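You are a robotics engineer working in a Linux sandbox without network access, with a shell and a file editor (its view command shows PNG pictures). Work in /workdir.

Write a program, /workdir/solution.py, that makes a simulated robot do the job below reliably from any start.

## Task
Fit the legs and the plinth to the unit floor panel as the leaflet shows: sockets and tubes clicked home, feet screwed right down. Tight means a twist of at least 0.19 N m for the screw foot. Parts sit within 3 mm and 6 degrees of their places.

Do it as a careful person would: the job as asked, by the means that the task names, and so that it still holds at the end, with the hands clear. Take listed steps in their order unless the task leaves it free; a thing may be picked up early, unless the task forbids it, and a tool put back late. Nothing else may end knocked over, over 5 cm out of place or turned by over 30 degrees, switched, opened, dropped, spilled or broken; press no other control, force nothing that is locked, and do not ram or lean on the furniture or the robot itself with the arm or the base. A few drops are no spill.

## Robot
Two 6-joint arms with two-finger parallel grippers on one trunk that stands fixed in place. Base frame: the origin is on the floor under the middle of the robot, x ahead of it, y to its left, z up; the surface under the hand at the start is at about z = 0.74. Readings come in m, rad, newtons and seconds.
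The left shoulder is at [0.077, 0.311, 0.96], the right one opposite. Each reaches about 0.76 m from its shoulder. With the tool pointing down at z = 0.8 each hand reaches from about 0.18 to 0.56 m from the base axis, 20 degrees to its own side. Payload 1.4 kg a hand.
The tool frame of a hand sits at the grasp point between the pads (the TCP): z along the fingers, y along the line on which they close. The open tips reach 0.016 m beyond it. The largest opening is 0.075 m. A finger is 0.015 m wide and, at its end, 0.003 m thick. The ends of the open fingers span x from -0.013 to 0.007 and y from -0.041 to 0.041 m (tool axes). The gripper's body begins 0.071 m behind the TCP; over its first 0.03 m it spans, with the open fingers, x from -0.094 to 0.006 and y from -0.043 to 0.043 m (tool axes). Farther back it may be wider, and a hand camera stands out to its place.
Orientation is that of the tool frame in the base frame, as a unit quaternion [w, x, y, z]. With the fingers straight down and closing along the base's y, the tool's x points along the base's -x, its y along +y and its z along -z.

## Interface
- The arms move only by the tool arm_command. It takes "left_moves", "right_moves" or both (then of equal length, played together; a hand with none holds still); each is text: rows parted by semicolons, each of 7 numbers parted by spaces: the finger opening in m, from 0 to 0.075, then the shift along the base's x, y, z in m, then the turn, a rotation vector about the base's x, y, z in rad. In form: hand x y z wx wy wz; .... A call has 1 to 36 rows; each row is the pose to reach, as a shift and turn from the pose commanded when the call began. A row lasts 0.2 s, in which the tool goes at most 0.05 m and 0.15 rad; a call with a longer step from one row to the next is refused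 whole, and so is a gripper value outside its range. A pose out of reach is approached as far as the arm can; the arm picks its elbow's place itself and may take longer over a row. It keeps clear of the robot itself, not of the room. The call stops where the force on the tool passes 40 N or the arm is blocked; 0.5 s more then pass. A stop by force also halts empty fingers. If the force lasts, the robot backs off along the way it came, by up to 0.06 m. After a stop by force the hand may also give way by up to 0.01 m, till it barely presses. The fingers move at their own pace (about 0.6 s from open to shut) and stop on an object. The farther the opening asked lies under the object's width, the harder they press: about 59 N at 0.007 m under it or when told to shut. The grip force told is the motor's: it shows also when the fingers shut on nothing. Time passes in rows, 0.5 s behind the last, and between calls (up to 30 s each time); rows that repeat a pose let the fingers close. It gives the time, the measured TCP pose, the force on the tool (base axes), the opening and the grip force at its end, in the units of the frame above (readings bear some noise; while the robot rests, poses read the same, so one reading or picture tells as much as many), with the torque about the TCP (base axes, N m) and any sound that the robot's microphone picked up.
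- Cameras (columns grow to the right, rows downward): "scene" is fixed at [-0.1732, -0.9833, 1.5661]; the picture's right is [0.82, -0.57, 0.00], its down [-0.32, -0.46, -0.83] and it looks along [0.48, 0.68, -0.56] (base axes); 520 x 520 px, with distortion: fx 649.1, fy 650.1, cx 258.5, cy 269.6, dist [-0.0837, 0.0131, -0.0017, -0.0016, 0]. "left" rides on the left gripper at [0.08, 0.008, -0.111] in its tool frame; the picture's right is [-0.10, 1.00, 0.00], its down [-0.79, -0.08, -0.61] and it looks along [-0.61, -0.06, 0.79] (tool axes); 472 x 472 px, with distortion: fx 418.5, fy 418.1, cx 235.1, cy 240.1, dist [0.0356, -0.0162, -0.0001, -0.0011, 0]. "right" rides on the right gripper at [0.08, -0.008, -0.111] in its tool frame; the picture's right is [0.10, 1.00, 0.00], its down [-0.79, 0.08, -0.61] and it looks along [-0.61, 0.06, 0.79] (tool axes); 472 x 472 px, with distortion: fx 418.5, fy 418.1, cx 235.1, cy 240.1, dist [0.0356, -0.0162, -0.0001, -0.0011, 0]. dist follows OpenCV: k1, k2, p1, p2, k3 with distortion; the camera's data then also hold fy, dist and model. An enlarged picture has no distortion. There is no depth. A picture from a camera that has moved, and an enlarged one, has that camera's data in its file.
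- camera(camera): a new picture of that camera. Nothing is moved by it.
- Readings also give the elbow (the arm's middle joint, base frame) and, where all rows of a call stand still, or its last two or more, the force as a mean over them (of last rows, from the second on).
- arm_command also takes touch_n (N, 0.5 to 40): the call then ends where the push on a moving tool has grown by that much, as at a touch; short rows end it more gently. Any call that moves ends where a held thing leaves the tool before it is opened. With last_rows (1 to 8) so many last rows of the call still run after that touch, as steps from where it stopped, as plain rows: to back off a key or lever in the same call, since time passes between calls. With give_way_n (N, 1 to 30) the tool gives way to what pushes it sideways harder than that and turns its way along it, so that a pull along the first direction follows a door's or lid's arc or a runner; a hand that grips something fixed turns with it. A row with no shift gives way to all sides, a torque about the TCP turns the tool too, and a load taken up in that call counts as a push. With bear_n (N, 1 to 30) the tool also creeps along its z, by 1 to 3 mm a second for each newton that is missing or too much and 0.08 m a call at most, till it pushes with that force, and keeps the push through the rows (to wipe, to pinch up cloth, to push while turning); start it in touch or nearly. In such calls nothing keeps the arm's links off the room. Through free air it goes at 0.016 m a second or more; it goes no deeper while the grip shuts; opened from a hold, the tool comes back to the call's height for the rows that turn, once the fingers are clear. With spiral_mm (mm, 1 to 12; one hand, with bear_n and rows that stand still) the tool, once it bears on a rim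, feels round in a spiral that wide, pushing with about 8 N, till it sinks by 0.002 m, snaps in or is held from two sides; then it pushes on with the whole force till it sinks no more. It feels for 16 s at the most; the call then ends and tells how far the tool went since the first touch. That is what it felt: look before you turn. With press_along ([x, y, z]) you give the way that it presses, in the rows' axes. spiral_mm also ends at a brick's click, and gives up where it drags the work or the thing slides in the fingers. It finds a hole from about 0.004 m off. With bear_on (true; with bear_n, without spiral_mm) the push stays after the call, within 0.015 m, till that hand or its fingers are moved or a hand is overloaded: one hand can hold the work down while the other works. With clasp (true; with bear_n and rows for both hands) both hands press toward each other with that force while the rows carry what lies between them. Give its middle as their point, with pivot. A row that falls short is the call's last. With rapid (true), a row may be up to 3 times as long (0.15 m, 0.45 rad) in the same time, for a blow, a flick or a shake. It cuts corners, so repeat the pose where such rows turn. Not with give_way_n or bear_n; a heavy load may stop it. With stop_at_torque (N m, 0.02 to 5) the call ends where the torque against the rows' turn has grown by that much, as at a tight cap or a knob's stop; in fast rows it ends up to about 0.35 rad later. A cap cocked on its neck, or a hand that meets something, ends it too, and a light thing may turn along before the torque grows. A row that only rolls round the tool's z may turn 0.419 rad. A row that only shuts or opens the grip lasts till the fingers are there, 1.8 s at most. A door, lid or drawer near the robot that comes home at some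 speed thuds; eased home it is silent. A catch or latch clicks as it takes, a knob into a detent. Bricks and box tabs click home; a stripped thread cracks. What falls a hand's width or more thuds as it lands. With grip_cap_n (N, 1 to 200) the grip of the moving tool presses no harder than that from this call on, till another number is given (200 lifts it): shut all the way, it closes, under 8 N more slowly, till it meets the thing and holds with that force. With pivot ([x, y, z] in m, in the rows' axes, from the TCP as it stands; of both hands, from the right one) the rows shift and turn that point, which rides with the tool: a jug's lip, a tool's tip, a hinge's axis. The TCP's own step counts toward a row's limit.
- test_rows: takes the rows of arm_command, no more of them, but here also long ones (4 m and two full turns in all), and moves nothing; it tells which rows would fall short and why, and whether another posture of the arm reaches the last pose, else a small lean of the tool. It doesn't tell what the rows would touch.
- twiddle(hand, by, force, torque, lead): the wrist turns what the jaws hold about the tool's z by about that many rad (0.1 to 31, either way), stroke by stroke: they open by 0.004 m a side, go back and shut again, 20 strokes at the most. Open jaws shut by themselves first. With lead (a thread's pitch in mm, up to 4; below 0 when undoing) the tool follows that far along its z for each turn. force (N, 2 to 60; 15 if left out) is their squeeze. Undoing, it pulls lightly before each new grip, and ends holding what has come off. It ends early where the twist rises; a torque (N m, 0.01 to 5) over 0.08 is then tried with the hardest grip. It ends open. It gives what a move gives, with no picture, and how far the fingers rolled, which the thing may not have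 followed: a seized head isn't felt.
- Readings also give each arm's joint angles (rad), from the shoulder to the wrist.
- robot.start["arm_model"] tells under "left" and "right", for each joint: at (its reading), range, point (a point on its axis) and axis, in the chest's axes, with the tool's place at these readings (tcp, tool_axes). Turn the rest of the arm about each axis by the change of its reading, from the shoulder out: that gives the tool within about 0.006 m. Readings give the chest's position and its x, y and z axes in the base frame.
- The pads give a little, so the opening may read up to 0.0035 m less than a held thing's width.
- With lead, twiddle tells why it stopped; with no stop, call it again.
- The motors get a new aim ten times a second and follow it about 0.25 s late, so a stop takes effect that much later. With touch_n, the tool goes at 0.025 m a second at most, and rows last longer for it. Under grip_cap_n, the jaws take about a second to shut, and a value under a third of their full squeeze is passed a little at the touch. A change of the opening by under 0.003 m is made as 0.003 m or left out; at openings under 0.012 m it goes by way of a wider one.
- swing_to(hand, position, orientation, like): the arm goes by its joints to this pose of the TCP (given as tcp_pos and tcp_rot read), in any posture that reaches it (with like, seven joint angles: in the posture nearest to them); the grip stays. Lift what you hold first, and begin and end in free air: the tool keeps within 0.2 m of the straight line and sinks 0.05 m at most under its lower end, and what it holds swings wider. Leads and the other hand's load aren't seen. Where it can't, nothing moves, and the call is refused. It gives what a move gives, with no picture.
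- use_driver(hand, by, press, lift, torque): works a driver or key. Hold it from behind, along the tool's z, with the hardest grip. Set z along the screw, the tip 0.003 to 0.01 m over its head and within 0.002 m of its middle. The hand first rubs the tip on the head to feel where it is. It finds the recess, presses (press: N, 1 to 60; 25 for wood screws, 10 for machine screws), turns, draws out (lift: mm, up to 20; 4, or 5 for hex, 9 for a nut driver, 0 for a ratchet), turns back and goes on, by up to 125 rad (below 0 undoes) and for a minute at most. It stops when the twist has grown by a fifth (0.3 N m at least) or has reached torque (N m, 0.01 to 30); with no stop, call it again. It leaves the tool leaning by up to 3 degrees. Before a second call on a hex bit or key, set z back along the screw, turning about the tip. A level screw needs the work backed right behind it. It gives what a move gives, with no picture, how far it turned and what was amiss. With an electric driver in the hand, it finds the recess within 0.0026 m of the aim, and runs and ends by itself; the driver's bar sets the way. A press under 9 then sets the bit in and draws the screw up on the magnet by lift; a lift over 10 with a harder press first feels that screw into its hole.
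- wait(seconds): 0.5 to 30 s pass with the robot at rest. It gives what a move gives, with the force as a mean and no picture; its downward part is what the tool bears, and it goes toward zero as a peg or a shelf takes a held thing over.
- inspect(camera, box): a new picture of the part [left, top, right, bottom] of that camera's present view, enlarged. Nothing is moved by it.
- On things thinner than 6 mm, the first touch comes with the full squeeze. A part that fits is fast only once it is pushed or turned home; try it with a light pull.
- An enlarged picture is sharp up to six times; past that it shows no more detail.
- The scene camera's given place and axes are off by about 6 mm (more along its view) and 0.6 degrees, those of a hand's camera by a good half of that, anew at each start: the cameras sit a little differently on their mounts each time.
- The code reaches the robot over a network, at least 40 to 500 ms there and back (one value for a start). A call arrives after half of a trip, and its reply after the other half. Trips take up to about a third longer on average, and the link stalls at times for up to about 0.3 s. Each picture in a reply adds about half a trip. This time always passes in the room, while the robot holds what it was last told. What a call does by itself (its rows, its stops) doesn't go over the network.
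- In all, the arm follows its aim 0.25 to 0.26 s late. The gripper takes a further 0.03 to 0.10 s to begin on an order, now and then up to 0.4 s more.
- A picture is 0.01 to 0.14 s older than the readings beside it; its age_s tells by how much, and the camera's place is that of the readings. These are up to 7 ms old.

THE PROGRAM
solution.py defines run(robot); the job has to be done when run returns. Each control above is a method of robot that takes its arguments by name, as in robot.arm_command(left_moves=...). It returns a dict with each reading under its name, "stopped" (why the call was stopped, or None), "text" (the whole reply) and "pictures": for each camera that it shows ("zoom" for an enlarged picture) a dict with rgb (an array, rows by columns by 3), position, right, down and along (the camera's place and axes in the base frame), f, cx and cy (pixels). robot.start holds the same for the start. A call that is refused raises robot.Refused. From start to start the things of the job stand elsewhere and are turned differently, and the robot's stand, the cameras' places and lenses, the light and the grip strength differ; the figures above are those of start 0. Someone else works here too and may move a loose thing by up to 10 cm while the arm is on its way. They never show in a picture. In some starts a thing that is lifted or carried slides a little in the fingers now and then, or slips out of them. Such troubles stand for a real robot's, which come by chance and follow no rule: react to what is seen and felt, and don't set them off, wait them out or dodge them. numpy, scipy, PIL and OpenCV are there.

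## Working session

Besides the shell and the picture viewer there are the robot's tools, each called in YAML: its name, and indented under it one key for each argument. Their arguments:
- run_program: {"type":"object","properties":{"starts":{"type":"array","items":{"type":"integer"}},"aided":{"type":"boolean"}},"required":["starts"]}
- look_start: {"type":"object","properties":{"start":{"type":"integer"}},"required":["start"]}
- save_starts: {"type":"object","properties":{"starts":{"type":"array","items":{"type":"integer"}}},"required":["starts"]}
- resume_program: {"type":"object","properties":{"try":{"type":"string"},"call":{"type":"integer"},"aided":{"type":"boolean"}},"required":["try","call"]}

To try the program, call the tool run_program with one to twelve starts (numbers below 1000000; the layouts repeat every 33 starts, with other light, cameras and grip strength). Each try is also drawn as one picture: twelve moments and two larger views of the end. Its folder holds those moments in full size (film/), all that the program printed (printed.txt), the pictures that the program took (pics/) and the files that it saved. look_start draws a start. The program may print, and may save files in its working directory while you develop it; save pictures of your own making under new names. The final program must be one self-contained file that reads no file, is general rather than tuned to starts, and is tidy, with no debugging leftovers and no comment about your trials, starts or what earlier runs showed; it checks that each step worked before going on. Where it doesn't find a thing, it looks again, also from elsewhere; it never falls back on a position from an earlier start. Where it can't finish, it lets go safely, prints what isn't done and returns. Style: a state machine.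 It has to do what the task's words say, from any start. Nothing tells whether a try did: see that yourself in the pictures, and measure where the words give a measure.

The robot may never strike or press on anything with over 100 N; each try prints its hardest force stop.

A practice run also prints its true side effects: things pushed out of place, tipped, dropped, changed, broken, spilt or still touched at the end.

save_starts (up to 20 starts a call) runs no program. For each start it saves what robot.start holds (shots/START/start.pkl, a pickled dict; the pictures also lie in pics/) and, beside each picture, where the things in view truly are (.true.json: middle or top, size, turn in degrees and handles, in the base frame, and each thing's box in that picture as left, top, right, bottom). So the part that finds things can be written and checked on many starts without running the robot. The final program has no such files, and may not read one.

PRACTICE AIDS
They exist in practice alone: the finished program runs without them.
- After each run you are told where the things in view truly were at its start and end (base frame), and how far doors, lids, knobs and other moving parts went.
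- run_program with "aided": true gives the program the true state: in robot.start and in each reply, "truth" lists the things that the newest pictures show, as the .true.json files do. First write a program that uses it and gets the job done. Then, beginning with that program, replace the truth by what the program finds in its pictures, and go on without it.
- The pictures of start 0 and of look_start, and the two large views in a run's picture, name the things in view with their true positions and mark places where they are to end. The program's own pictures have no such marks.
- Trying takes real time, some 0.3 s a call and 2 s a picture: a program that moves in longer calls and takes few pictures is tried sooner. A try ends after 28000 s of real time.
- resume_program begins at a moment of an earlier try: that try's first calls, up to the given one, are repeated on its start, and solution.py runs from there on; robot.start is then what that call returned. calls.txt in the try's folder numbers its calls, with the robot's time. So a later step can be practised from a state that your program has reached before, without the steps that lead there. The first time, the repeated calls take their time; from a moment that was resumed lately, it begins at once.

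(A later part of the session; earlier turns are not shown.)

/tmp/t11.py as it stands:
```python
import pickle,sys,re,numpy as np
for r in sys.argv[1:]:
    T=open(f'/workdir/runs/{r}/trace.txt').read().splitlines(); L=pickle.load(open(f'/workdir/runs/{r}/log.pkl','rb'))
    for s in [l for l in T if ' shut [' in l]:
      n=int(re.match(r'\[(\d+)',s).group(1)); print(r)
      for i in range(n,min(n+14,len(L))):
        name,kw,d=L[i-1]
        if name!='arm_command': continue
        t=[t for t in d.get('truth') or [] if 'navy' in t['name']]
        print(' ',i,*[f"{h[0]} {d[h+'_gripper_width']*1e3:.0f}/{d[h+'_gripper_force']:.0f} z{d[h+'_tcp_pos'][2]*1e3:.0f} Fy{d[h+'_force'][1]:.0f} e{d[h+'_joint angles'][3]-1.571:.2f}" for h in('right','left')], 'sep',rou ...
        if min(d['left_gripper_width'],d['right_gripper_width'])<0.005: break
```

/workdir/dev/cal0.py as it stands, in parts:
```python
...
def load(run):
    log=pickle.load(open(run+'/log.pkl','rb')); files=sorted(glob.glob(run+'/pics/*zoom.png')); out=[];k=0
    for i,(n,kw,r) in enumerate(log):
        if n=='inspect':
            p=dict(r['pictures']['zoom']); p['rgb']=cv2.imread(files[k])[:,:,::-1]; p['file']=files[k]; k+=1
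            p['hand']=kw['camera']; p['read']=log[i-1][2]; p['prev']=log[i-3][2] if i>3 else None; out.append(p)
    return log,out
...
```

run_program:
  starts: [64,97,130,163,196,229,48,81,114,180,147,217]
  aided: true

```text
start 64: the program ran to its end; ended at 332 s after 141 calls; force stops 0; side effects: none; picture: runs/062_start64/film.png
truly, at the start (base frame, m): unit floor panel middle [0.549, -0.106, 0.749], turned -90.0 degrees; plinth clip middle [0.389, 0.01, 0.748], turned 164.0 degrees; plinth clip middle [0.408, -0.586, 0.748], turned -81.0 degrees; short navy plinth middle [0.738, -0.044, 0.805], turned -84.0 degrees; leg socket middle [0.555, 0.328, 0.758], turned 135.0 degrees; leg tube middle [0.376, 0.139, 0.756], turned 84.0 degrees; screw foot middle [0.422, 0.331, 0.76], turned 54.0 degrees; leg socket middle [0.524, -0.313, 0.768], turned -97.0 degrees; leg tube middle [0.379, -0.302, 0.756], turned -14.0 degrees; screw foot middle [0.75, -0.411, 0.76], turned -62.0 degrees; leg socket middle [0.484, 0.101, 0.759], turned -59.0 degrees; leg tube middle [0.395, 0.199, 0.79], turned -76.0 degrees; screw foot middle [0.698, 0.209, 0.76], turned -162.0 degrees; leg socket middle [0.513, -0.4, 0.768], turned -97.0 degrees; leg tube middle [0.389, -0.436, 0.756], turned -82.0 degrees; screw foot middle [0.372, -0.198, 0.76], turned 154.0 degrees
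truly, at the end (base frame, m): unit floor panel middle [0.549, -0.106, 0.749], turned -90.0 degrees; plinth clip middle [0.389, 0.01, 0.748], turned 164.0 degrees; plinth clip middle [0.408, -0.586, 0.748], turned -81.0 degrees; short navy plinth middle [0.738, -0.044, 0.805], turned -84.0 degrees; leg socket middle [0.555, 0.328, 0.758], turned 135.0 degrees; leg tube middle [0.376, 0.139, 0.756], turned 84.0 degrees; screw foot middle [0.422, 0.331, 0.76], turned 54.0 degrees; leg socket middle [0.524, -0.313, 0.768], turned -97.0 degrees; leg tube middle [0.379, -0.302, 0.756], turned -14.0 degrees; screw foot middle [0.75, -0.411, 0.76], turned -62.0 degrees; leg socket middle [0.484, 0.101, 0.759], turned -59.0 degrees; leg tube middle [0.395, 0.199, 0.79], turned -76.0 degrees; screw foot middle [0.698, 0.209, 0.76], turned -162.0 degrees; leg socket middle [0.513, -0.4, 0.768], turned -97.0 degrees; leg tube middle [0.389, -0.436, 0.756], turned -82.0 degrees; screw foot middle [0.372, -0.198, 0.76], turned 154.0 degrees
take_plinth: the plinth was missed

start 97: the program ran to its end; ended at 371 s after 172 calls; force stops 0; side effects: none; picture: runs/062_start97/film.png
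truly, at the start (base frame, m): unit floor panel middle [0.549, -0.106, 0.749], turned -90.0 degrees; plinth clip middle [0.389, 0.01, 0.748], turned 164.0 degrees; plinth clip middle [0.408, -0.586, 0.748], turned -81.0 degrees; short navy plinth middle [0.738, -0.044, 0.805], turned -84.0 degrees; leg socket middle [0.555, 0.328, 0.758], turned 135.0 degrees; leg tube middle [0.376, 0.139, 0.756], turned 84.0 degrees; screw foot middle [0.422, 0.331, 0.76], turned 54.0 degrees; leg socket middle [0.524, -0.313, 0.768], turned -97.0 degrees; leg tube middle [0.379, -0.302, 0.756], turned -14.0 degrees; screw foot middle [0.75, -0.411, 0.76], turned -62.0 degrees; leg socket middle [0.484, 0.101, 0.759], turned -59.0 degrees; leg tube middle [0.395, 0.199, 0.79], turned -76.0 degrees; screw foot middle [0.698, 0.209, 0.76], turned -162.0 degrees; leg socket middle [0.513, -0.4, 0.768], turned -97.0 degrees; leg tube middle [0.389, -0.436, 0.756], turned -82.0 degrees; screw foot middle [0.372, -0.198, 0.76], turned 154.0 degrees
truly, at the end (base frame, m): unit floor panel middle [0.545, -0.109, 0.749], turned -89.0 degrees; plinth clip middle [0.389, 0.01, 0.748], turned 164.0 degrees; plinth clip middle [0.408, -0.586, 0.748], turned -81.0 degrees; short navy plinth middle [0.73, -0.083, 0.805], turned -61.0 degrees; leg tube middle [0.376, 0.139, 0.756], turned 84.0 degrees; screw foot middle [0.422, 0.331, 0.76], turned 54.0 degrees; leg socket middle [0.524, -0.313, 0.768], turned -97.0 degrees; leg tube middle [0.379, -0.302, 0.756], turned -14.0 degrees; screw foot middle [0.75, -0.411, 0.76], turned -62.0 degrees; leg socket middle [0.484, 0.101, 0.759], turned -59.0 degrees; leg tube middle [0.395, 0.199, 0.79], turned -76.0 degrees; screw foot middle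 [0.698, 0.209, 0.76], turned -162.0 degrees; leg socket middle [0.513, -0.4, 0.768], turned -97.0 degrees; leg tube middle [0.389, -0.436, 0.756], turned -82.0 degrees; screw foot middle [0.372, -0.198, 0.76], turned 154.0 degrees; leg parts holder middle [0.584, 0.145, 0.751], turned -92.0 degrees
take_plinth: a part slipped out of the right hand

start 130: the program ran to its end; ended at 408 s after 184 calls; force stops 0; side effects: leg plinth is still touched; picture: runs/062_start130/film.png
truly, at the start (base frame, m): unit floor panel middle [0.549, -0.106, 0.749], turned -90.0 degrees; plinth clip middle [0.389, 0.01, 0.748], turned 164.0 degrees; plinth clip middle [0.408, -0.586, 0.748], turned -81.0 degrees; short navy plinth middle [0.738, -0.044, 0.805], turned -84.0 degrees; leg socket middle [0.555, 0.328, 0.758], turned 135.0 degrees; leg tube middle [0.376, 0.139, 0.756], turned 84.0 degrees; leg socket middle [0.524, -0.313, 0.768], turned -97.0 degrees; leg tube middle [0.379, -0.302, 0.756], turned -14.0 degrees; screw foot middle [0.75, -0.411, 0.76], turned -62.0 degrees; leg socket middle [0.484, 0.101, 0.759], turned -59.0 degrees; leg tube middle [0.395, 0.199, 0.79], turned -76.0 degrees; screw foot middle [0.698, 0.209, 0.76], turned -162.0 degrees; leg socket middle [0.513, -0.4, 0.768], turned -97.0 degrees; leg tube middle [0.389, -0.436, 0.756], turned -82.0 degrees; screw foot middle [0.372, -0.198, 0.76], turned 154.0 degrees; leg parts holder middle [0.584, 0.145, 0.751], turned -92.0 degrees
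truly, at the end (base frame, m): unit floor panel middle [0.549, -0.106, 0.749], turned -90.0 degrees; plinth clip middle [0.389, 0.01, 0.748], turned 164.0 degrees; plinth clip middle [0.408, -0.586, 0.748], turned -81.0 degrees; short navy plinth middle [0.651, -0.108, 0.835], turned -90.0 degrees; leg socket middle [0.555, 0.328, 0.758], turned 135.0 degrees; leg tube middle [0.376, 0.139, 0.756], turned 84.0 degrees; screw foot middle [0.422, 0.331, 0.76], turned 54.0 degrees; leg socket middle [0.524, -0.313, 0.768], turned -97.0 degrees; leg tube middle [0.379, -0.302, 0.756], turned -14.0 degrees; screw foot middle [0.75, -0.411, 0.76], turned -62.0 degrees; leg socket middle [0.484, 0.101, 0.759], turned -59.0 degrees; leg tube middle [0.395, 0.199, 0.79], turned -76.0 degrees; screw foot middle [0.698, 0.209, 0.76], turned -162.0 degrees; leg socket middle [0.513, -0.4, 0.768], turned -97.0 degrees; leg tube middle [0.389, -0.436, 0.756], turned -82.0 degrees; screw foot middle [0.372, -0.198, 0.76], turned 154.0 degrees

start 163: the program ran to its end; ended at 324 s after 150 calls; force stops 0; side effects: none; picture: runs/062_start163/film.png
truly, at the start (base frame, m): unit floor panel middle [0.549, -0.106, 0.749], turned -90.0 degrees; plinth clip middle [0.389, 0.01, 0.748], turned 164.0 degrees; plinth clip middle [0.408, -0.586, 0.748], turned -81.0 degrees; short navy plinth middle [0.738, -0.044, 0.805], turned -84.0 degrees; leg socket middle [0.555, 0.328, 0.758], turned 135.0 degrees; leg tube middle [0.376, 0.139, 0.756], turned 84.0 degrees; screw foot middle [0.422, 0.331, 0.76], turned 54.0 degrees; leg socket middle [0.524, -0.313, 0.768], turned -97.0 degrees; leg tube middle [0.379, -0.302, 0.756], turned -14.0 degrees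; screw foot middle [0.75, -0.411, 0.76], turned -62.0 degrees; leg socket middle [0.484, 0.101, 0.759], turned -59.0 degrees; leg tube middle [0.395, 0.199, 0.79], turned -76.0 degrees; screw foot middle [0.698, 0.209, 0.76], turned -162.0 degrees; leg socket middle [0.513, -0.4, 0.768], turned -97.0 degrees; leg tube middle [0.389, -0.436, 0.756], turned -82.0 degrees; screw foot middle [0.372, -0.198, 0.76], turned 154.0 degrees
truly, at the end (base frame, m): unit floor panel middle [0.549, -0.106, 0.749], turned -90.0 degrees; plinth clip middle [0.389, 0.01, 0.748], turned 164.0 degrees; plinth clip middle [0.408, -0.586, 0.748], turned -81.0 degrees; short navy plinth middle [0.739, -0.067, 0.805], turned -59.0 degrees; leg socket middle [0.555, 0.328, 0.758], turned 135.0 degrees; leg tube middle [0.376, 0.139, 0.756], turned 84.0 degrees; screw foot middle [0.422, 0.331, 0.76], turned 54.0 degrees; leg socket middle [0.524, -0.313, 0.768], turned -97.0 degrees; leg tube middle [0.379, -0.302, 0.756], turned -14.0 degrees; screw foot middle [0.75, -0.411, 0.76], turned -62.0 degrees; leg socket middle [0.484, 0.101, 0.759], turned -59.0 degrees; leg tube middle [0.395, 0.199, 0.79], turned -76.0 degrees; screw foot middle [0.698, 0.209, 0.76], turned -162.0 degrees; leg socket middle [0.513, -0.4, 0.768], turned -97.0 degrees; leg tube middle [0.389, -0.436, 0.756], turned -82.0 degrees; screw foot middle [0.372, -0.198, 0.76], turned 154.0 degrees
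take_plinth: a part slipped out of the right hand

start 196: the program ran to its end; ended at 394 s after 183 calls; force stops 0; side effects: leg plinth is still touched; picture: runs/062_start196/film.png
truly, at the start (base frame, m): unit floor panel middle [0.549, -0.106, 0.749], turned -90.0 degrees; plinth clip middle [0.389, 0.01, 0.748], turned 164.0 degrees; plinth clip middle [0.408, -0.586, 0.748], turned -81.0 degrees; short navy plinth middle [0.738, -0.044, 0.805], turned -84.0 degrees; leg socket middle [0.555, 0.328, 0.758], turned 135.0 degrees; leg tube middle [0.376, 0.139, 0.756], turned 84.0 degrees; screw foot middle [0.422, 0.331, 0.76], turned 54.0 degrees; leg socket middle [0.524, -0.313, 0.768], turned -97.0 degrees; leg tube middle [0.379, -0.302, 0.756], turned -14.0 degrees; screw foot middle [0.75, -0.411, 0.76], turned -62.0 degrees; leg socket middle [0.484, 0.101, 0.759], turned -59.0 degrees; leg tube middle [0.395, 0.199, 0.79], turned -76.0 degrees; screw foot middle [0.698, 0.209, 0.76], turned -162.0 degrees; leg socket middle [0.513, -0.4, 0.768], turned -97.0 degrees; leg tube middle [0.389, -0.436, 0.756], turned -82.0 degrees; screw foot middle [0.372, -0.198, 0.76], turned 154.0 degrees
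truly, at the end (base frame, m): unit floor panel middle [0.549, -0.106, 0.749], turned -90.0 degrees; plinth clip middle [0.389, 0.01, 0.748], turned 164.0 degrees; plinth clip middle [0.408, -0.586, 0.748], turned -81.0 degrees; short navy plinth middle [0.65, -0.108, 0.839], turned -90.0 degrees; leg socket middle [0.555, 0.328, 0.758], turned 135.0 degrees; leg tube middle [0.376, 0.139, 0.756], turned 84.0 degrees; screw foot middle [0.422, 0.331, 0.76], turned 54.0 degrees; leg socket middle [0.524, -0.313, 0.768], turned -97.0 degrees; leg tube middle [0.379, -0.302, 0.756], turned -14.0 degrees; screw foot middle [0.75, -0.411, 0.76], turned -62.0 degrees; leg socket middle [0.484, 0.101, 0.759], turned -59.0 degrees; leg tube middle [0.395, 0.199, 0.79], turned -76.0 degrees; screw foot middle [0.698, 0.209, 0.76], turned -162.0 degrees; leg socket middle [0.513, -0.4, 0.768], turned -97.0 degrees; leg tube middle [0.389, -0.436, 0.756], turned -82.0 degrees; plinth holder middle [0.713, -0.051, 0.754], turned -86.0 degrees

start 229: the program ran to its end; ended at 385 s after 162 calls; force stops 0; side effects: none; picture: runs/062_start229/film.png
truly, at the start (base frame, m): unit floor panel middle [0.549, -0.106, 0.749], turned -90.0 degrees; plinth clip middle [0.389, 0.01, 0.748], turned 164.0 degrees; plinth clip middle [0.408, -0.586, 0.748], turned -81.0 degrees; short navy plinth middle [0.738, -0.044, 0.805], turned -84.0 degrees; leg socket middle [0.555, 0.328, 0.758], turned 135.0 degrees; leg tube middle [0.376, 0.139, 0.756], turned 84.0 degrees; screw foot middle [0.422, 0.331, 0.76], turned 54.0 degrees; leg socket middle [0.524, -0.313, 0.768], turned -97.0 degrees; leg tube middle [0.379, -0.302, 0.756], turned -14.0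 degrees; screw foot middle [0.75, -0.411, 0.76], turned -62.0 degrees; leg socket middle [0.484, 0.101, 0.759], turned -59.0 degrees; leg tube middle [0.395, 0.199, 0.79], turned -76.0 degrees; screw foot middle [0.698, 0.209, 0.76], turned -162.0 degrees; leg socket middle [0.513, -0.4, 0.768], turned -97.0 degrees; leg tube middle [0.389, -0.436, 0.756], turned -82.0 degrees; screw foot middle [0.372, -0.198, 0.76], turned 154.0 degrees
truly, at the end (base frame, m): unit floor panel middle [0.549, -0.106, 0.749], turned -90.0 degrees; plinth clip middle [0.389, 0.01, 0.748], turned 164.0 degrees; plinth clip middle [0.408, -0.586, 0.748], turned -81.0 degrees; short navy plinth middle [0.739, -0.139, 0.805], turned -71.0 degrees; leg socket middle [0.555, 0.328, 0.758], turned 135.0 degrees; leg tube middle [0.376, 0.139, 0.756], turned 84.0 degrees; screw foot middle [0.422, 0.331, 0.76], turned 54.0 degrees; leg socket middle [0.524, -0.313, 0.768], turned -97.0 degrees; leg tube middle [0.379, -0.302, 0.756], turned -14.0 degrees; screw foot middle [0.75, -0.411, 0.76], turned -62.0 degrees; leg socket middle [0.484, 0.101, 0.759], turned -59.0 degrees; leg tube middle [0.395, 0.199, 0.79], turned -76.0 degrees; screw foot middle [0.698, 0.209, 0.76], turned -162.0 degrees; leg socket middle [0.513, -0.4, 0.768], turned -97.0 degrees; leg tube middle [0.389, -0.436, 0.756], turned -82.0 degrees; screw foot middle [0.372, -0.198, 0.76], turned 154.0 degrees
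take_plinth: the plinth is not where it was

start 48: the program ran to its end; ended at 432 s after 192 calls; force stops 0; side effects: leg plinth is still touched; picture: runs/062_start48/film.png
truly, at the start (base frame, m): unit floor panel middle [0.495, -0.1, 0.749], turned -90.0 degrees; plinth clip middle [0.39, 0.401, 0.748], turned 53.0 degrees; plinth clip middle [0.47, -0.524, 0.748], turned 94.0 degrees; short navy plinth middle [0.758, -0.09, 0.8], turned -86.0 degrees; leg tube middle [0.352, 0.111, 0.756], turned 38.0 degrees; screw foot middle [0.605, 0.321, 0.76], turned -165.0 degrees; leg socket middle [0.48, -0.321, 0.768], turned -90.0 degrees; leg tube middle [0.323, -0.166, 0.756], turned 83.0 degrees; screw foot middle [0.386, -0.442, 0.76], turned -84.0 degrees; leg socket middle [0.427, 0.11, 0.759], turned 4.0 degrees; leg tube middle [0.41, 0.251, 0.756], turned 71.0 degrees; screw foot middle [0.675, 0.151, 0.76], turned 148.0 degrees; leg socket middle [0.48, -0.409, 0.768], turned -90.0 degrees; leg tube middle [0.34, -0.333, 0.756], turned 120.0 degrees; screw foot middle [0.681, -0.418, 0.76], turned 61.0 degrees; leg parts holder middle [0.524, -0.365, 0.751], turned -90.0 degrees
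truly, at the end (base frame, m): unit floor panel middle [0.495, -0.1, 0.749], turned -90.0 degrees; plinth clip middle [0.39, 0.401, 0.748], turned 53.0 degrees; plinth clip middle [0.47, -0.524, 0.748], turned 94.0 degrees; short navy plinth middle [0.592, -0.102, 0.839], turned -90.0 degrees; leg socket middle [0.502, 0.291, 0.758], turned 89.0 degrees; leg tube middle [0.352, 0.111, 0.756], turned 38.0 degrees; screw foot middle [0.605, 0.321, 0.76], turned -165.0 degrees; leg socket middle [0.48, -0.321, 0.768], turned -90.0 degrees; leg tube middle [0.323, -0.166, 0.756], turned 83.0 degrees; screw foot middle [0.386, -0.442, 0.76], turned -84.0 degrees; leg socket middle [0.427, 0.11, 0.759], turned 4.0 degrees; leg tube middle [0.41, 0.251, 0.756], turned 71.0 degrees; screw foot middle [0.675, 0.151, 0.76], turned 148.0 degrees; leg socket middle [0.48, -0.409, 0.768], turned -90.0 degrees; leg tube middle [0.34, -0.333, 0.756], turned 120.0 degrees; screw foot middle [0.681, -0.418, 0.76], turned 61.0 degrees

start 81: the program ran to its end; ended at 361 s after 185 calls; force stops 0; side effects: leg plinth is still touched; picture: runs/062_start81/film.png
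truly, at the start (base frame, m): unit floor panel middle [0.495, -0.1, 0.749], turned -90.0 degrees; plinth clip middle [0.39, 0.401, 0.748], turned 53.0 degrees; plinth clip middle [0.47, -0.524, 0.748], turned 94.0 degrees; short navy plinth middle [0.758, -0.09, 0.8], turned -86.0 degrees; leg socket middle [0.502, 0.291, 0.758], turned 89.0 degrees; leg tube middle [0.352, 0.111, 0.756], turned 38.0 degrees; screw foot middle [0.605, 0.321, 0.76], turned -165.0 degrees; leg socket middle [0.48, -0.321, 0.768], turned -90.0 degrees; leg tube middle [0.323, -0.166, 0.756], turned 83.0 degrees; screw foot middle [0.386, -0.442, 0.76], turned -84.0 degrees; leg socket middle [0.427, 0.11, 0.759], turned 4.0 degrees; leg tube middle [0.41, 0.251, 0.756], turned 71.0 degrees; screw foot middle [0.675, 0.151, 0.76], turned 148.0 degrees; leg socket middle [0.48, -0.409, 0.768], turned -90.0 degrees; leg tube middle [0.34, -0.333, 0.756], turned 120.0 degrees; screw foot middle [0.681, -0.418, 0.76], turned 61.0 degrees
truly, at the end (base frame, m): unit floor panel middle [0.495, -0.1, 0.749], turned -90.0 degrees; plinth clip middle [0.39, 0.401, 0.748], turned 53.0 degrees; plinth clip middle [0.47, -0.524, 0.748], turned 94.0 degrees; short navy plinth middle [0.593, -0.1, 0.839], turned -90.0 degrees; leg socket middle [0.502, 0.291, 0.758], turned 89.0 degrees; leg tube middle [0.352, 0.111, 0.756], turned 38.0 degrees; screw foot middle [0.605, 0.321, 0.76], turned -165.0 degrees; leg socket middle [0.48, -0.321, 0.768], turned -90.0 degrees; leg tube middle [0.323, -0.166, 0.756], turned 83.0 degrees; screw foot middle [0.386, -0.442, 0.76], turned -84.0 degrees; leg socket middle [0.427, 0.11, 0.759], turned 4.0 degrees; leg tube middle [0.41, 0.251, 0.756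], turned 71.0 degrees; screw foot middle [0.675, 0.151, 0.76], turned 148.0 degrees; leg socket middle [0.48, -0.409, 0.768], turned -90.0 degrees; leg tube middle [0.34, -0.333, 0.756], turned 120.0 degrees; screw foot middle [0.681, -0.418, 0.76], turned 61.0 degrees

start 114: the program ran to its end; ended at 375 s after 187 calls; force stops 0; side effects: leg plinth is still touched; picture: runs/062_start114/film.png
truly, at the start (base frame, m): unit floor panel middle [0.495, -0.1, 0.749], turned -90.0 degrees; plinth clip middle [0.39, 0.401, 0.748], turned 53.0 degrees; plinth clip middle [0.47, -0.524, 0.748], turned 94.0 degrees; short navy plinth middle [0.758, -0.09, 0.8], turned -86.0 degrees; leg socket middle [0.502, 0.291, 0.758], turned 89.0 degrees; leg tube middle [0.352, 0.111, 0.756], turned 38.0 degrees; screw foot middle [0.605, 0.321, 0.76], turned -165.0 degrees; leg socket middle [0.48, -0.321, 0.768], turned -90.0 degrees; leg tube middle [0.323, -0.166, 0.756], turned 83.0 degrees; screw foot middle [0.386, -0.442, 0.76], turned -84.0 degrees; leg tube middle [0.41, 0.251, 0.756], turned 71.0 degrees; screw foot middle [0.675, 0.151, 0.76], turned 148.0 degrees; leg socket middle [0.48, -0.409, 0.768], turned -90.0 degrees; leg tube middle [0.34, -0.333, 0.756], turned 120.0 degrees; screw foot middle [0.681, -0.418, 0.76], turned 61.0 degrees; leg parts holder middle [0.524, -0.365, 0.751], turned -90.0 degrees
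truly, at the end (base frame, m): unit floor panel middle [0.495, -0.1, 0.749], turned -90.0 degrees; plinth clip middle [0.39, 0.401, 0.748], turned 53.0 degrees; plinth clip middle [0.47, -0.524, 0.748], turned 94.0 degrees; short navy plinth middle [0.595, -0.1, 0.843], turned -90.0 degrees; leg socket middle [0.502, 0.291, 0.758], turned 89.0 degrees; leg tube middle [0.352, 0.111, 0.756], turned 38.0 degrees; screw foot middle [0.605, 0.321, 0.76], turned -165.0 degrees; leg socket middle [0.48, -0.321, 0.768], turned -90.0 degrees; leg tube middle [0.323, -0.166, 0.756], turned 83.0 degrees; screw foot middle [0.386, -0.442, 0.76], turned -84.0 degrees; leg socket middle [0.427, 0.11, 0.759], turned 4.0 degrees; leg tube middle [0.41, 0.251, 0.756], turned 71.0 degrees; leg socket middle [0.48, -0.409, 0.768], turned -90.0 degrees; leg tube middle [0.34, -0.333, 0.756], turned 120.0 degrees; screw foot middle [0.681, -0.418, 0.76], turned 61.0 degrees; leg parts holder middle [0.525, 0.165, 0.751], turned -90.0 degrees

start 180: the program ran to its end; ended at 344 s after 151 calls; force stops 0; side effects: none; picture: runs/062_start180/film.png
truly, at the start (base frame, m): unit floor panel middle [0.495, -0.1, 0.749], turned -90.0 degrees; plinth clip middle [0.39, 0.401, 0.748], turned 53.0 degrees; plinth clip middle [0.47, -0.524, 0.748], turned 94.0 degrees; short navy plinth middle [0.758, -0.09, 0.8], turned -86.0 degrees; leg socket middle [0.502, 0.291, 0.758], turned 89.0 degrees; leg tube middle [0.352, 0.111, 0.756], turned 38.0 degrees; screw foot middle [0.605, 0.321, 0.76], turned -165.0 degrees; leg socket middle [0.48, -0.321, 0.768], turned -90.0 degrees; leg tube middle [0.323, -0.166, 0.756], turned 83.0 degrees; screw foot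 middle [0.386, -0.442, 0.76], turned -84.0 degrees; leg socket middle [0.427, 0.11, 0.759], turned 4.0 degrees; leg tube middle [0.41, 0.251, 0.756], turned 71.0 degrees; screw foot middle [0.675, 0.151, 0.76], turned 148.0 degrees; leg socket middle [0.48, -0.409, 0.768], turned -90.0 degrees; leg tube middle [0.34, -0.333, 0.756], turned 120.0 degrees; screw foot middle [0.681, -0.418, 0.76], turned 61.0 degrees
truly, at the end (base frame, m): unit floor panel middle [0.495, -0.1, 0.749], turned -90.0 degrees; plinth clip middle [0.47, -0.524, 0.748], turned 94.0 degrees; short navy plinth middle [0.76, -0.052, 0.8], turned -103.0 degrees; leg socket middle [0.502, 0.291, 0.758], turned 89.0 degrees; leg tube middle [0.352, 0.111, 0.756], turned 38.0 degrees; screw foot middle [0.605, 0.321, 0.76], turned -165.0 degrees; leg socket middle [0.48, -0.321, 0.768], turned -90.0 degrees; leg tube middle [0.323, -0.166, 0.756], turned 83.0 degrees; screw foot middle [0.386, -0.442, 0.76], turned -84.0 degrees; leg socket middle [0.427, 0.11, 0.759], turned 4.0 degrees; leg tube middle [0.41, 0.251, 0.756], turned 71.0 degrees; screw foot middle [0.675, 0.151, 0.76], turned 148.0 degrees; leg socket middle [0.48, -0.409, 0.768], turned -90.0 degrees; leg tube middle [0.34, -0.333, 0.756], turned 120.0 degrees; screw foot middle [0.681, -0.418, 0.76], turned 61.0 degrees; leg parts holder middle [0.525, 0.165, 0.751], turned -90.0 degrees
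take_plinth: a part slipped out of the right hand

start 147: the program ran to its end; ended at 367 s after 185 calls; force stops 0; side effects: leg plinth is still touched; picture: runs/062_start147/film.png
truly, at the start (base frame, m): unit floor panel middle [0.495, -0.1, 0.749], turned -90.0 degrees; plinth clip middle [0.39, 0.401, 0.748], turned 53.0 degrees; plinth clip middle [0.47, -0.524, 0.748], turned 94.0 degrees; short navy plinth middle [0.758, -0.09, 0.8], turned -86.0 degrees; leg socket middle [0.502, 0.291, 0.758], turned 89.0 degrees; leg tube middle [0.352, 0.111, 0.756], turned 38.0 degrees; screw foot middle [0.605, 0.321, 0.76], turned -165.0 degrees; leg socket middle [0.48, -0.321, 0.768], turned -90.0 degrees; leg tube middle [0.323, -0.166, 0.756], turned 83.0 degrees; screw foot middle [0.386, -0.442, 0.76], turned -84.0 degrees; leg tube middle [0.41, 0.251, 0.756], turned 71.0 degrees; screw foot middle [0.675, 0.151, 0.76], turned 148.0 degrees; leg socket middle [0.48, -0.409, 0.768], turned -90.0 degrees; leg tube middle [0.34, -0.333, 0.756], turned 120.0 degrees; screw foot middle [0.681, -0.418, 0.76], turned 61.0 degrees; leg parts holder middle [0.524, -0.365, 0.751], turned -90.0 degrees
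truly, at the end (base frame, m): unit floor panel middle [0.495, -0.1, 0.749], turned -90.0 degrees; plinth clip middle [0.39, 0.401, 0.748], turned 53.0 degrees; plinth clip middle [0.47, -0.524, 0.748], turned 94.0 degrees; short navy plinth middle [0.593, -0.1, 0.843], turned -90.0 degrees; leg socket middle [0.502, 0.291, 0.758], turned 89.0 degrees; screw foot middle [0.605, 0.321, 0.76], turned -165.0 degrees; leg socket middle [0.48, -0.321, 0.768], turned -90.0 degrees; leg tube middle [0.323, -0.166, 0.756], turned 83.0 degrees; screw foot middle [0.386, -0.442, 0.76], turned -84.0 degrees; leg tube middle [0.41, 0.251, 0.756], turned 71.0 degrees; screw foot middle [0.675, 0.151, 0.76], turned 148.0 degrees; leg socket middle [0.48, -0.409, 0.768], turned -90.0 degrees; leg tube middle [0.34, -0.333, 0.756], turned 120.0 degrees; screw foot middle [0.681, -0.418, 0.76], turned 61.0 degrees; leg parts holder middle [0.524, -0.365, 0.751], turned -90.0 degrees; leg parts holder middle [0.525, 0.165, 0.751], turned -90.0 degrees

start 217: the program ran to its end; ended at 273 s after 151 calls; force stops 0; side effects: leg plinth is still touched; picture: runs/062_start217/film.png
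truly, at the start (base frame, m): unit floor panel middle [0.545, -0.05, 0.749], turned -90.0 degrees; plinth clip middle [0.558, 0.403, 0.748], turned 74.0 degrees; plinth clip middle [0.415, -0.537, 0.748], turned -121.0 degrees; short navy plinth middle [0.711, -0.035, 0.805], turned -85.0 degrees; leg socket middle [0.54, 0.312, 0.759], turned -170.0 degrees; screw foot middle [0.748, 0.226, 0.76], turned 138.0 degrees; leg socket middle [0.54, -0.254, 0.768], turned -91.0 degrees; leg tube middle [0.386, -0.212, 0.756], turned 93.0 degrees; screw foot middle [0.792, -0.301, 0.76], turned -13.0 degrees; leg socket middle [0.531, 0.171, 0.768], turned -90.0 degrees; leg tube middle [0.397, 0.243, 0.756], turned 71.0 degrees; screw foot middle [0.38, -0.034, 0.76], turned -74.0 degrees; leg socket middle [0.54, -0.504, 0.758], turned 61.0 degrees; leg tube middle [0.411, -0.371, 0.756], turned 69.0 degrees; screw foot middle [0.454, -0.255, 0.76], turned 80.0 degrees; leg parts holder middle [0.583, -0.298, 0.751], turned -91.0 degrees
truly, at the end (base frame, m): unit floor panel middle [0.545, -0.05, 0.749], turned -90.0 degrees; plinth clip middle [0.558, 0.403, 0.748], turned 74.0 degrees; plinth clip middle [0.415, -0.537, 0.748], turned -121.0 degrees; short navy plinth middle [0.641, -0.049, 0.837], turned -90.0 degrees; leg socket middle [0.54, 0.312, 0.759], turned -170.0 degrees; leg tube middle [0.443, 0.139, 0.79], turned 169.0 degrees; screw foot middle [0.748, 0.226, 0.76], turned 138.0 degrees; leg socket middle [0.54, -0.254, 0.768], turned -91.0 degrees; leg tube middle [0.386, -0.212, 0.756], turned 93.0 degrees; screw foot middle [0.792, -0.301, 0.76], turned -13.0 degrees; leg socket middle [0.531, 0.171, 0.768], turned -90.0 degrees; leg tube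 middle [0.397, 0.243, 0.756], turned 71.0 degrees; screw foot middle [0.38, -0.034, 0.76], turned -74.0 degrees; leg socket middle [0.54, -0.504, 0.758], turned 61.0 degrees; leg tube middle [0.411, -0.371, 0.756], turned 69.0 degrees; screw foot middle [0.454, -0.255, 0.76], turned 80.0 degrees
```

```bash
cd /workdir; for s in 64 97 163 229 180 130 196; do echo "== $s"; grep -E "CARRY|shut \[|clasped|SETBACK|RESULT|carried|board" runs/062_start$s/trace.txt | sed -E 's/np\.float64//g; s/array//g; s/ +/ /g; s/x-?0\.[0-9]+ //g; s/blind...//g; s/\.,/,/g; s/\. / /g' | cut -c1-150 | head -$([ $s = 130 -o $s = 196 ] && echo 5 || echo 14); done
```

```text
== 64
[118 240s] CARRY right h0.111 t76 m45>25  | left h0.086 t68 m40>40  cost 12.6 z0.75 rest
[121 280s] board right [ 9 -0 -5 -6 10 2.] 54 0.8600
[123 286s] board left [ 1 -4 -3 -1 21 -4.] 162 0.7000
[131 301s] shut [(0.0605, 0.0381, ([ -9, -0, -11, -3, 28, -3.])), (0.0567, 0.0344, ([1, 1, 0, 0, 5, 4.]))]
[135 308s] SETBACK take_plinth the plinth was missed 
[141 332s] RESULT survey
== 97
[118 214s] CARRY right h0.100 t72 m50>35  | left h0.086 t68 m40>40  cost 13.5 z0.75 rest
[121 253s] board right [ 2 -2 -2 -16 22 8.] 73 0.7400
[123 259s] board left [-4 -1 -1 -4 26 1.] 137 0.6300
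[126 267s] shut [(0.044, 0.0426, ([ 0, -2, -10, -10, 15, -25.])), (0.0343, 0.0344, ([ -3, -3, -2, -2, 17, -16.]))]
[127 268s] clasped [(0.0442, ([ 1, -3, -14, -9, 6, -26.])), (0.0345, ([ -3, -4, -1, -2, 14, -19.]))]
[129 273s] carried [0.0453, 0.0304] [ -1 -12 7 -30 -8 69.]
[130 273s] board left [-6 -3 -4 1 15 31.] 147 0.5900
[131 273s] board right [ 4 -5 -4 -4 25 18.] 110 0.6500
[132 277s] carried [0.0429, 0.0299] [ 3 -21 20 -117 -40 111.]
[133 277s] board left [ -6 0 -2 -12 7 19.] 153 0.6400
[134 277s] board right [ 1 -1 -4 -17 27 17.] 112 0.6900
[135 280s] carried [0.04, 0.0293] [ 14 -40 37 -314 -48 253.]
[136 280s] board left [ 6 7 -9 84 -58 61.] 185 0.7700
[137 280s] board right [-5 0 1 4 7 -0.] 7 0.0400
== 163
[118 218s] CARRY right h0.086 t68 m55>35  | left h0.086 t68 m40>40  cost 13.4 z0.75 rest
[121 257s] board right [ 1 -3 -1 -10 24 2.] 85 0.6900
[123 263s] board left [-4 -1 -2 -0 18 -2.] 147 0.6800
[126 272s] shut [(0.0496, 0.0483, ([ 5, -11, 1, -15, -11, -46.])), (0.0346, 0.0344, ([ -3, -4, -2, -1, 10, -19.]))]
[127 273s] clasped [(0.0499, ([ 6, -10, -1, -12, -27, -41.])), (0.0348, ([ -7, -13, -1, -9, 10, -44.]))]
[129 277s] carried [0.0541, 0.0278] [ 11 -15 42 -131 -92 154.]
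[130 277s] board left [-5 2 -6 5 14 24.] 52 0.2200
[131 277s] board right [-0 -2 -2 1 1 3.] 7 0.0400
[132 285s] carried [0.0482, 0.0278] [ -4 4 25 48 -44 52.]
[133 285s] board left [-7 -3 -0 -4 22 -7.] 40 0.1600
[134 285s] board right [3 1 2 3 0 2.] 8 0.0300
[135 291s] carried [0.0302, 0.0278] [ -6 7 22 61 -35 29.]
[136 291s] board left [-10 4 -6 9 15 5.] 56 0.2200
[137 291s] board right [-8 3 -2 2 15 -4.] 33 0.1300
== 229
[119 228s] CARRY right h0.111 t76 m45>30  | left h0.086 t68 m40>40  cost 13.0 z0.75 rest
[122 267s] board right [ 5 2 -1 7 5 2.] 55 0.7700
[124 272s] board left [-5 2 -0 8 16 16.] 137 0.6500
[128 281s] shut [(0.038, 0.0381, ([ 0, -0, -1, -1, -3, -2.])), (0.0353, 0.0344, ([-1, -1, -2, 0, 8, 7.]))]
[129 283s] clasped [(0.0386, ([-1, 4, -5, -0, 9, -1.])), (0.0352, ([-2, -3, -2, 3, 17, 4.]))]
[131 286s] carried [0.0352, 0.0355] [ 2 -3 -5 -28 3 11.]
[132 286s] board left [-7 -0 3 -8 -1 14.] 159 0.6300
[133 286s] board right [ 3 5 8 -3 3 19.] 116 0.6600
[134 290s] carried [0.0333, 0.0355] [ 10 -8 9 -39 -22 39.]
[135 290s] board left [ -3 -4 -1 -22 -26 5.] 146 0.5800
[136 290s] board right [ 6 1 -0 -19 -16 14.] 131 0.6800
[137 294s] carried [0.0314, 0.0361] [ 17 -16 16 -107 -68 56.]
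[138 294s] board left [ -1 -3 -0 -11 -47 4.] 141 0.5600
[139 294s] board right [ 8 2 -0 -5 -45 13.] 143 0.6200
== 180
[119 236s] CARRY right h0.109 t84 m50>30  | left h0.111 t76 m55>35  cost 21.3 z0.74 rest
[122 274s] board right [ 2 2 -1 8 10 -2.] 47 0.8100
[124 280s] board left [ 0 1 -3 13 6 5.] 39 0.7500
[127 289s] shut [(0.0432, 0.0426, ([ 1, -0, -0, 6, 7, 2.])), (0.0492, 0.0483, ([ 6, 16, -2, 10, 1, 55.]))]
[128 290s] clasped [(0.0432, ([-2, 13, -0, 8, 8, 29.])), (0.0492, ([ 5, 12, -2, 7, 3, 47.]))]
[130 294s] carried [0.0322, 0.0492] [ -3 11 28 178 -35 6.]
[131 294s] board left [-1 1 4 2 1 0.] 13 0.1100
[132 294s] board right [ 2 0 -1 -8 -7 3.] 21 0.1100
[133 301s] carried [0.0284, 0.0312] [ -4 5 25 68 -55 7.]
[134 301s] board left [ 1 -0 6 -6 2 -0.] 18 0.1200
[135 301s] board right [ 2 -9 6 16 22 1.] 36 0.1600
[141 317s] SETBACK take_plinth a part slipped out of the right hand 
[151 343s] RESULT survey
== 130
[118 247s] CARRY right h0.100 t72 m50>30  | left h0.086 t68 m40>40  cost 14.3 z0.75 rest
[121 287s] board right [ 2 -3 -2 -11 24 -5.] 78 0.7700
[123 293s] board left [-4 -1 -2 -1 20 -3.] 135 0.6800
[126 301s] shut [(0.0437, 0.0426, ([-1, -1, -3, 0, 10, -7.])), (0.0335, 0.0344, ([-1, 0, -3, 3, 10, 0.]))]
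[127 303s] clasped [(0.041, ([-1, 1, -1, 2, 9, -3.])), (0.0339, ([-1, -1, -5, 7, 14, 5.]))]
== 196
[118 214s] CARRY right h0.111 t76 m50>25  | left h0.086 t68 m40>40  cost 15.0 z0.75 rest
[121 253s] board right [ 5 -2 -3 -10 -0 -4.] 45 0.7800
[123 259s] board left [-3 -1 -1 -2 12 -6.] 111 0.5300
[126 266s] shut [(0.0437, 0.0426, ([ 1, -0, -2, 1, 8, -8.])), (0.0347, 0.0344, ([-1, 1, -1, 0, 10, 2.]))]
[127 267s] clasped [(0.0441, ([ 1, -0, -3, 1, 11, -8.])), (0.0347, ([-1, -0, -3, -0, 13, 0.]))]
```

```bash
cd /workdir && python3 /tmp/t11.py 062_start97 062_start163 062_start180 | cut -c1-150
```

```text
062_start97
  126 r 44/0 z828 Fy0 e-1.15 l 34/2 z816 Fy1 e-0.88 sep 278 ([0.741, -0.048, 0.805], -82.0, 1) stopped in row 1 (left hand)
  127 r 44/2 z825 Fy-4 e-1.12 l 34/3 z816 Fy3 e-0.88 sep 271 ([0.741, -0.048, 0.805], -82.0, 1) 
  128 r 42/5 z860 Fy-7 e-1.19 l 33/9 z832 Fy6 e-0.89 sep 271 ([0.744, -0.051, 0.825], -80.0, 4) 
  129 r 45/2 z844 Fy-4 e-0.95 l 30/9 z822 Fy8 e-0.78 sep 274 ([0.725, -0.063, 0.811], -79.0, 2) 
  132 r 43/2 z871 Fy-6 e-0.69 l 30/10 z825 Fy6 e-0.71 sep 273 ([0.712, -0.067, 0.823], -79.0, 8) 
  135 r 40/1 z911 Fy-0 e-0.99 l 29/6 z816 Fy-0 e-0.51 sep 278 ([0.712, -0.078, 0.836], -71.0, 16) stopped in row 4 (right hand
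  138 r 43/0 z882 Fy-6 e-1.44 l 28/0 z869 Fy-2 e-1.23 sep 209 ([0.729, -0.085, 0.805], -62.0, 0) 
  139 r 43/0 z882 Fy-7 e-1.44 l 28/1 z869 Fy-1 e-1.23 sep 209 ([0.729, -0.085, 0.805], -62.0, 0) 
062_start163
  126 r 50/0 z824 Fy0 e-1.02 l 35/1 z816 Fy1 e-0.87 sep 283 ([0.744, -0.053, 0.805], -81.0, 1) stopped in row 1 (left hand)
  127 r 50/2 z822 Fy-3 e-1.01 l 35/2 z818 Fy2 e-0.87 sep 269 ([0.741, -0.053, 0.805], -80.0, 1) 
  128 r 50/2 z857 Fy-2 e-1.06 l 32/8 z833 Fy2 e-0.87 sep 268 ([0.744, -0.057, 0.822], -77.0, 3) 
  129 r 54/0 z888 Fy0 e-1.23 l 28/0 z843 Fy0 e-0.70 sep 240 ([0.747, -0.066, 0.805], -65.0, 0) stopped in row 4 (left hand)
  132 r 48/0 z849 Fy1 e-0.89 l 28/0 z848 Fy3 e-0.69 sep 212 ([0.742, -0.068, 0.805], -61.0, 0) 
  135 r 30/0 z845 Fy0 e-0.88 l 28/1 z848 Fy2 e-0.60 sep 221 ([0.741, -0.068, 0.805], -61.0, 0) 
  138 r 1/0 z848 Fy0 e-0.89 l 28/0 z845 Fy2 e-0.61 sep 220 ([0.741, -0.068, 0.805], -60.0, 1) 
062_start180
  127 r 43/0 z841 Fy0 e-1.14 l 49/0 z842 Fy0 e-0.85 sep 286 ([0.766, -0.08, 0.8], -89.0, 1) stopped in row 1 (right hand
  128 r 43/0 z842 Fy-1 e-1.14 l 49/0 z842 Fy1 e-0.85 sep 274 ([0.765, -0.081, 0.8], -89.0, 0) stopped in row 1 (right hand
  129 r 40/3 z843 Fy-3 e-1.10 l 49/2 z848 Fy0 e-0.84 sep 272 ([0.767, -0.079, 0.8], -91.0, 0) 
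  130 r 32/0 z853 Fy-0 e-0.94 l 49/0 z892 Fy-0 e-0.79 sep 221 ([0.763, -0.057, 0.8], -99.0, 3) stopped in row 4 (right hand
  133 r 28/0 z865 Fy-0 e-0.83 l 31/0 z879 Fy1 e-0.73 sep 222 ([0.76, -0.052, 0.8], -103.0, 0) 
  136 r 0/44 z863 Fy1 e-0.74 l 27/0 z873 Fy1 e-0.74 sep 235 ([0.76, -0.052, 0.8], -103.0, 0) 
```

```bash
cd /workdir && cat > /tmp/t14.py <<'EOF'
import pickle,sys,re,glob,numpy as np, collections
for r in sorted(sum([glob.glob(f'/workdir/runs/{a}_start*') for a in sys.argv[1:]],[])):
    L=pickle.load(open(f'{r}/log.pkl','rb')); out=[]
    for i,(name,kw,d) in enumerate(L):
        if name=='arm_command' and d.get('stopped'):
            rows=max(len(kw.get(h+'_moves','').split(';')) for h in('left','right'))
            out.append(f"{i+1}{'J' if 'grip_cap_n' in kw and rows==1 else ''}:{re.sub(r'stopped in row [0-9]+ ','',d['stopped'])[:int(__import__('os').environ.get('W',22))]}")
    res=[l for l in open(f'{r}/trace.txt') if 'RESULT' in l or 'END' in l]
    print(r[-12:],res[-1].split()[-1] if res else '',out)
EOF
python3 /tmp/t14.py 062 061; W=300 python3 /tmp/t14.py 062 | grep 163; python3 - <<'EOF'
import pickle
L=pickle.load(open('/workdir/runs/062_start163/log.pkl','rb'))
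print(L[125][1]); print(L[125][2].get('text','')[:600])
EOF
```

```text
061_start114 hang_plinth ['135:(right hand): the held']
061_start130 survey ['132:(right hand): the held', '135:(right hand): the held', '138:(left hand): the held ']
061_start163 hang_plinth ['134:(right hand): the held', '137:(right hand): the held']
061_start180 survey ['169:(right hand): the held', '170:(left hand): the held ']
061_start196 hang_plinth ['129:(left hand): the held ', '134:(right hand): the held']
061_start217 hang_plinth []
061_start229 hang_plinth ['131:(left hand): the held ', '133:(right hand): the held', '136:(right hand): the held', '167:(right hand): the held']
/061_start36 hang_plinth []
/061_start48  []
/061_start64 hang_plinth ['133:(right hand): the held']
/061_start81 hang_plinth ['146:(left hand): the held ']
/061_start97 survey ['139:(right hand): the held']
062_start114 hang_plinth ['137:(right hand): the held']
062_start130 hang_plinth ['128:(right hand): the held']
062_start147 hang_plinth ['130:(left hand): the held ', '133:(right hand): the held']
062_start163 survey ['126J:(left hand): the held ', '129:(left hand): the held ']
062_start180 survey ['127J:(right hand): the held', '128:(right hand): the held', '130:(right hand): the held']
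062_start196 hang_plinth ['128:(right hand): the held', '129:(right hand): the held']
062_start217 hang_plinth []
062_start229 survey []
/062_start48 hang_plinth []
/062_start64 survey []
/062_start81 hang_plinth ['130:(left hand): the held ', '136:(right hand): the held']
/062_start97 survey ['126J:(left hand): the held ', '135:(right hand): the held', '142:(right hand): the arm ', '145:(right hand): the arm ', '153:(right hand): the arm ', '155:(right hand): the arm ', '157:(right hand): the arm ']
062_start163 survey ['126J:(left hand): the held thing left the tool; the commanded pose is now the measured one', '129:(left hand): the held thing left the tool; the commanded pose is now the measured one']
{'right_moves': '0.04829 0.00000 0.00000 0.00000 0.00000 0.00000 0.00000', 'left_moves': '0.03441 0.00000 0.00000 0.00000 0.00000 0.00000 0.00000', 'grip_cap_n': 12}
clock: 271.5
left_tcp_pos: [0.7273, 0.0942, 0.8165]
left_tcp_rot: [0.495, 0.348, 0.77, -0.203]
left_force: [-4.0, 0.7, 0.1]
left_mean force: [-9.83, 2.7, 2.04]
left_ft_torque: [0.0, -0.07, 0.01]
left_gripper_width: 0.0346
left_gripper_force: 0.6
left_joint angles: [0.19, 1.337, 0.0, 0.7, 0.063, 1.014, -0.333]
left_elbow: [0.3319, 0.248, 1.0211]
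right_tcp_pos: [0.7598, -0.1871, 0.8244]
right_tcp_rot: [0.518, -0.257, 0.789, 0.205]
right_force: [-0.1, 0.1, 0.0]
right_mean force: [-3.35, -1.01, 1.41]
right_ft_torque: [-0.01, 0.02, 0.01]
right_gripper_width: 0.0496
right_gripper_force: 0.0
right_jo
```

```bash
cd /workdir && python3 /tmp/t14.py 060 | grep -o "[0-9]*J:[^']*" | wc -l;  python3 /tmp/t11.py 062_start229 062_start130 | cut -c1-130 | head -24; python3 - <<'EOF'
import pickle,numpy as np
np.set_printoptions(suppress=True,linewidth=200)
for r,a,b in (('229',127,143),('64',123,131)):
  L=pickle.load(open(f'/workdir/runs/062_start{r}/log.pkl','rb')); prev=None
  for i in range(a,b):
    name,kw,d=L[i-1]
    if name!='arm_command': continue
    if prev is not None:
        print(r,i,*[f"{h[0]} cmd{(np.array(kw[h+'_moves'].split(';')[-1].split(),float)[1:]*1e3).round().astype(int)} got{((np.array(d[h+'_tcp_pos'])-prev[h+'_tcp_pos'])*1e3).round().astype(int)} F{np.round(d[h+'_force']).astype(int)} e{d[h+'_joint angles'][3]-1.571:.2f}".replace('  ',' ').replace('  ',' ') for h in('right','left') if h+'_moves' in kw])
    prev=d
EOF
```

```text
2
062_start229
  128 r 38/0 z848 Fy-0 e-1.25 l 35/0 z816 Fy2 e-0.85 sep 283 ([0.74, -0.045, 0.805], -83.0, 1) 
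  129 r 39/3 z846 Fy-5 e-1.24 l 35/8 z817 Fy8 e-0.88 sep 272 ([0.739, -0.045, 0.805], -83.0, 1) 
  130 r 38/8 z843 Fy-6 e-1.26 l 35/9 z818 Fy6 e-0.88 sep 275 ([0.739, -0.046, 0.805], -83.0, 1) 
  131 r 35/9 z853 Fy-8 e-1.00 l 36/10 z819 Fy7 e-0.82 sep 273 ([0.729, -0.051, 0.81], -84.0, 3) 
  134 r 33/8 z862 Fy-11 e-0.88 l 36/11 z824 Fy13 e-0.85 sep 273 ([0.725, -0.063, 0.817], -85.0, 5) 
  137 r 31/8 z875 Fy-10 e-0.77 l 36/14 z827 Fy10 e-0.88 sep 272 ([0.717, -0.071, 0.824], -86.0, 11) 
  140 r 32/10 z895 Fy-12 e-0.75 l 36/12 z825 Fy12 e-1.20 sep 273 ([0.717, -0.077, 0.833], -86.0, 15) 
  141 r 31/8 z924 Fy-8 e-1.27 l 36/15 z814 Fy13 e-0.71 sep 269 ([0.718, -0.075, 0.844], -83.0, 20) 
062_start130
  126 r 44/0 z835 Fy-1 e-1.12 l 34/5 z814 Fy2 e-0.85 sep 280 ([0.741, -0.047, 0.805], -83.0, 1) 
  127 r 41/10 z837 Fy-7 e-1.15 l 34/8 z814 Fy7 e-0.86 sep 273 ([0.741, -0.046, 0.805], -83.0, 0) 
  128 r 40/1 z837 Fy-1 e-1.10 l 34/7 z815 Fy1 e-0.86 sep 281 ([0.74, -0.045, 0.805], -84.0, 1) stopped in row 4 (right hand
  129 r 40/4 z840 Fy-5 e-1.03 l 31/10 z816 Fy4 e-0.73 sep 277 ([0.725, -0.05, 0.805], -83.0, 1) 
  132 r 33/9 z843 Fy-6 e-0.91 l 31/12 z816 Fy3 e-0.64 sep 283 ([0.712, -0.049, 0.808], -85.0, 2) 
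  135 r 29/9 z850 Fy-5 e-0.88 l 30/10 z812 Fy2 e-0.55 sep 286 ([0.698, -0.051, 0.809], -85.0, 4) 
  138 r 29/8 z851 Fy-6 e-0.80 l 31/11 z811 Fy8 e-0.59 sep 287 ([0.695, -0.05, 0.809], -86.0, 4) 
  139 r 28/8 z843 Fy-4 e-1.08 l 31/12 z812 Fy9 e-0.55 sep 284 ([0.698, -0.056, 0.805], -85.0, 1) 
062_start130
  159 r 32/13 z840 Fy-1 e-0.97 l 28/16 z817 Fy3 e-0.67 sep 288 ([0.699, -0.056, 0.805], -84.0, 0) 
  160 r 32/13 z840 Fy-6 e-0.98 l 28/14 z818 Fy7 e-0.67 sep 284 ([0.699, -0.057, 0.805], -84.0, 0) 
  161 r 32/13 z842 Fy-5 e-0.96 l 28/15 z818 Fy6 e-0.67 sep 285 ([0.699, -0.057, 0.805], -84.0, 0) 
  163 r 32/13 z900 Fy-4 e-1.08 l 27/11 z868 Fy4 e-0.73 sep 282 ([0.697, -0.058, 0.856], -83.0, 2) 
  164 r 31/10 z905 Fy-8 e-0.80 l 27/11 z874 Fy6 e-0.74 sep 287 ([0.688, -0.072, 0.864], -85.0, 2) 
229 128 r cmd[0 0 0 0 0 0] got[ 0 0 -1] F[-4 0 2] e-1.25 l cmd[0 0 0 0 0 0] got[1 0 1] F[-8 2 2] e-0.85
229 129 r cmd[-17 40 -3 39 29 105] got[-2 7 -2] F[-6 -5 3] e-1.24 l cmd[-12 -39 10 -48 -9 -93] got[-2 -4 1] F[-14 8 3] e-0.88
229 130 r cmd[ 12 -8 77 12 -150 22] got[-1 -4 -3] F[-5 -6 1] e-1.26 l cmd[ 14 -3 65 -48 -130 -11] got[0 0 2] F[-4 6 -1] e-0.88
229 131 r cmd[-24 23 42 39 -68 176] got[-9 -5 10] F[15 -8 -3] e-1.00 l cmd[ -11 -41 55 -82 -110 -118] got[-6 -8 1] F[16 7 -7] e-0.82
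229 134 r cmd[-14 -7 -3 15 -35 58] got[ -6 -12 9] F[ 15 -11 -2] e-0.88 l cmd[ -6 -20 11 13 -7 -46] got[ -4 -12 5] F[-9 13 -5] e-0.85
229 137 r cmd[-16 -10 -4 2 -18 58] got[-12 -6 14] F[ 15 -10 -1] e-0.77 l cmd[ -9 -2 3 2 53 -21] got[-8 -8 2] F[ 1 10 -6] e-0.88
229 140 r cmd[ 3 2 -2 -6 -20 -12] got[ 0 2 19] F[ 13 -12 0] e-0.75 l cmd[ -5 11 -50 23 188 13] got[-6 -2 -2] F[-10 12 -2] e-1.20
229 141 r cmd[ -1 -21 -51 18 98 61] got[ 0 13 30] F[-2 -8 5] e-1.27 l cmd[ 3 -28 22 26 -20 81] got[ 5 -6 -11] F[-1 13 0] e-0.71
229 142 r cmd[0 0 0 0 0 0] got[-1 -4 -6] F[-1 -9 5] e-1.29 l cmd[0 0 0 0 0 0] got[0 0 0] F[-2 12 0] e-0.71
64 125 r cmd[-5 1 -9 0 48 1] got[-3 1 -9] F[ 0 -1 1] e-1.20
64 126 r cmd[ -3 0 -1 -3 -12 30] got[-2 0 -3] F[-6 0 1] e-1.20
64 127 r cmd[ 0 -8 0 16 21 -19] got[ 3 -3 8] F[-2 0 2] e-1.24
64 128 r cmd[ 2 -2 -1 -19 -21 -1] got[-1 0 -2] F[-5 0 2] e-1.24
64 129 r cmd[ 1 -2 -1 -3 4 -15] got[0 0 1] F[-2 0 2] e-1.25
64 130 r cmd[ 1 -2 -1 -7 -4 -8] got[ 0 0 -5] F[2 0 1] e-1.24
```

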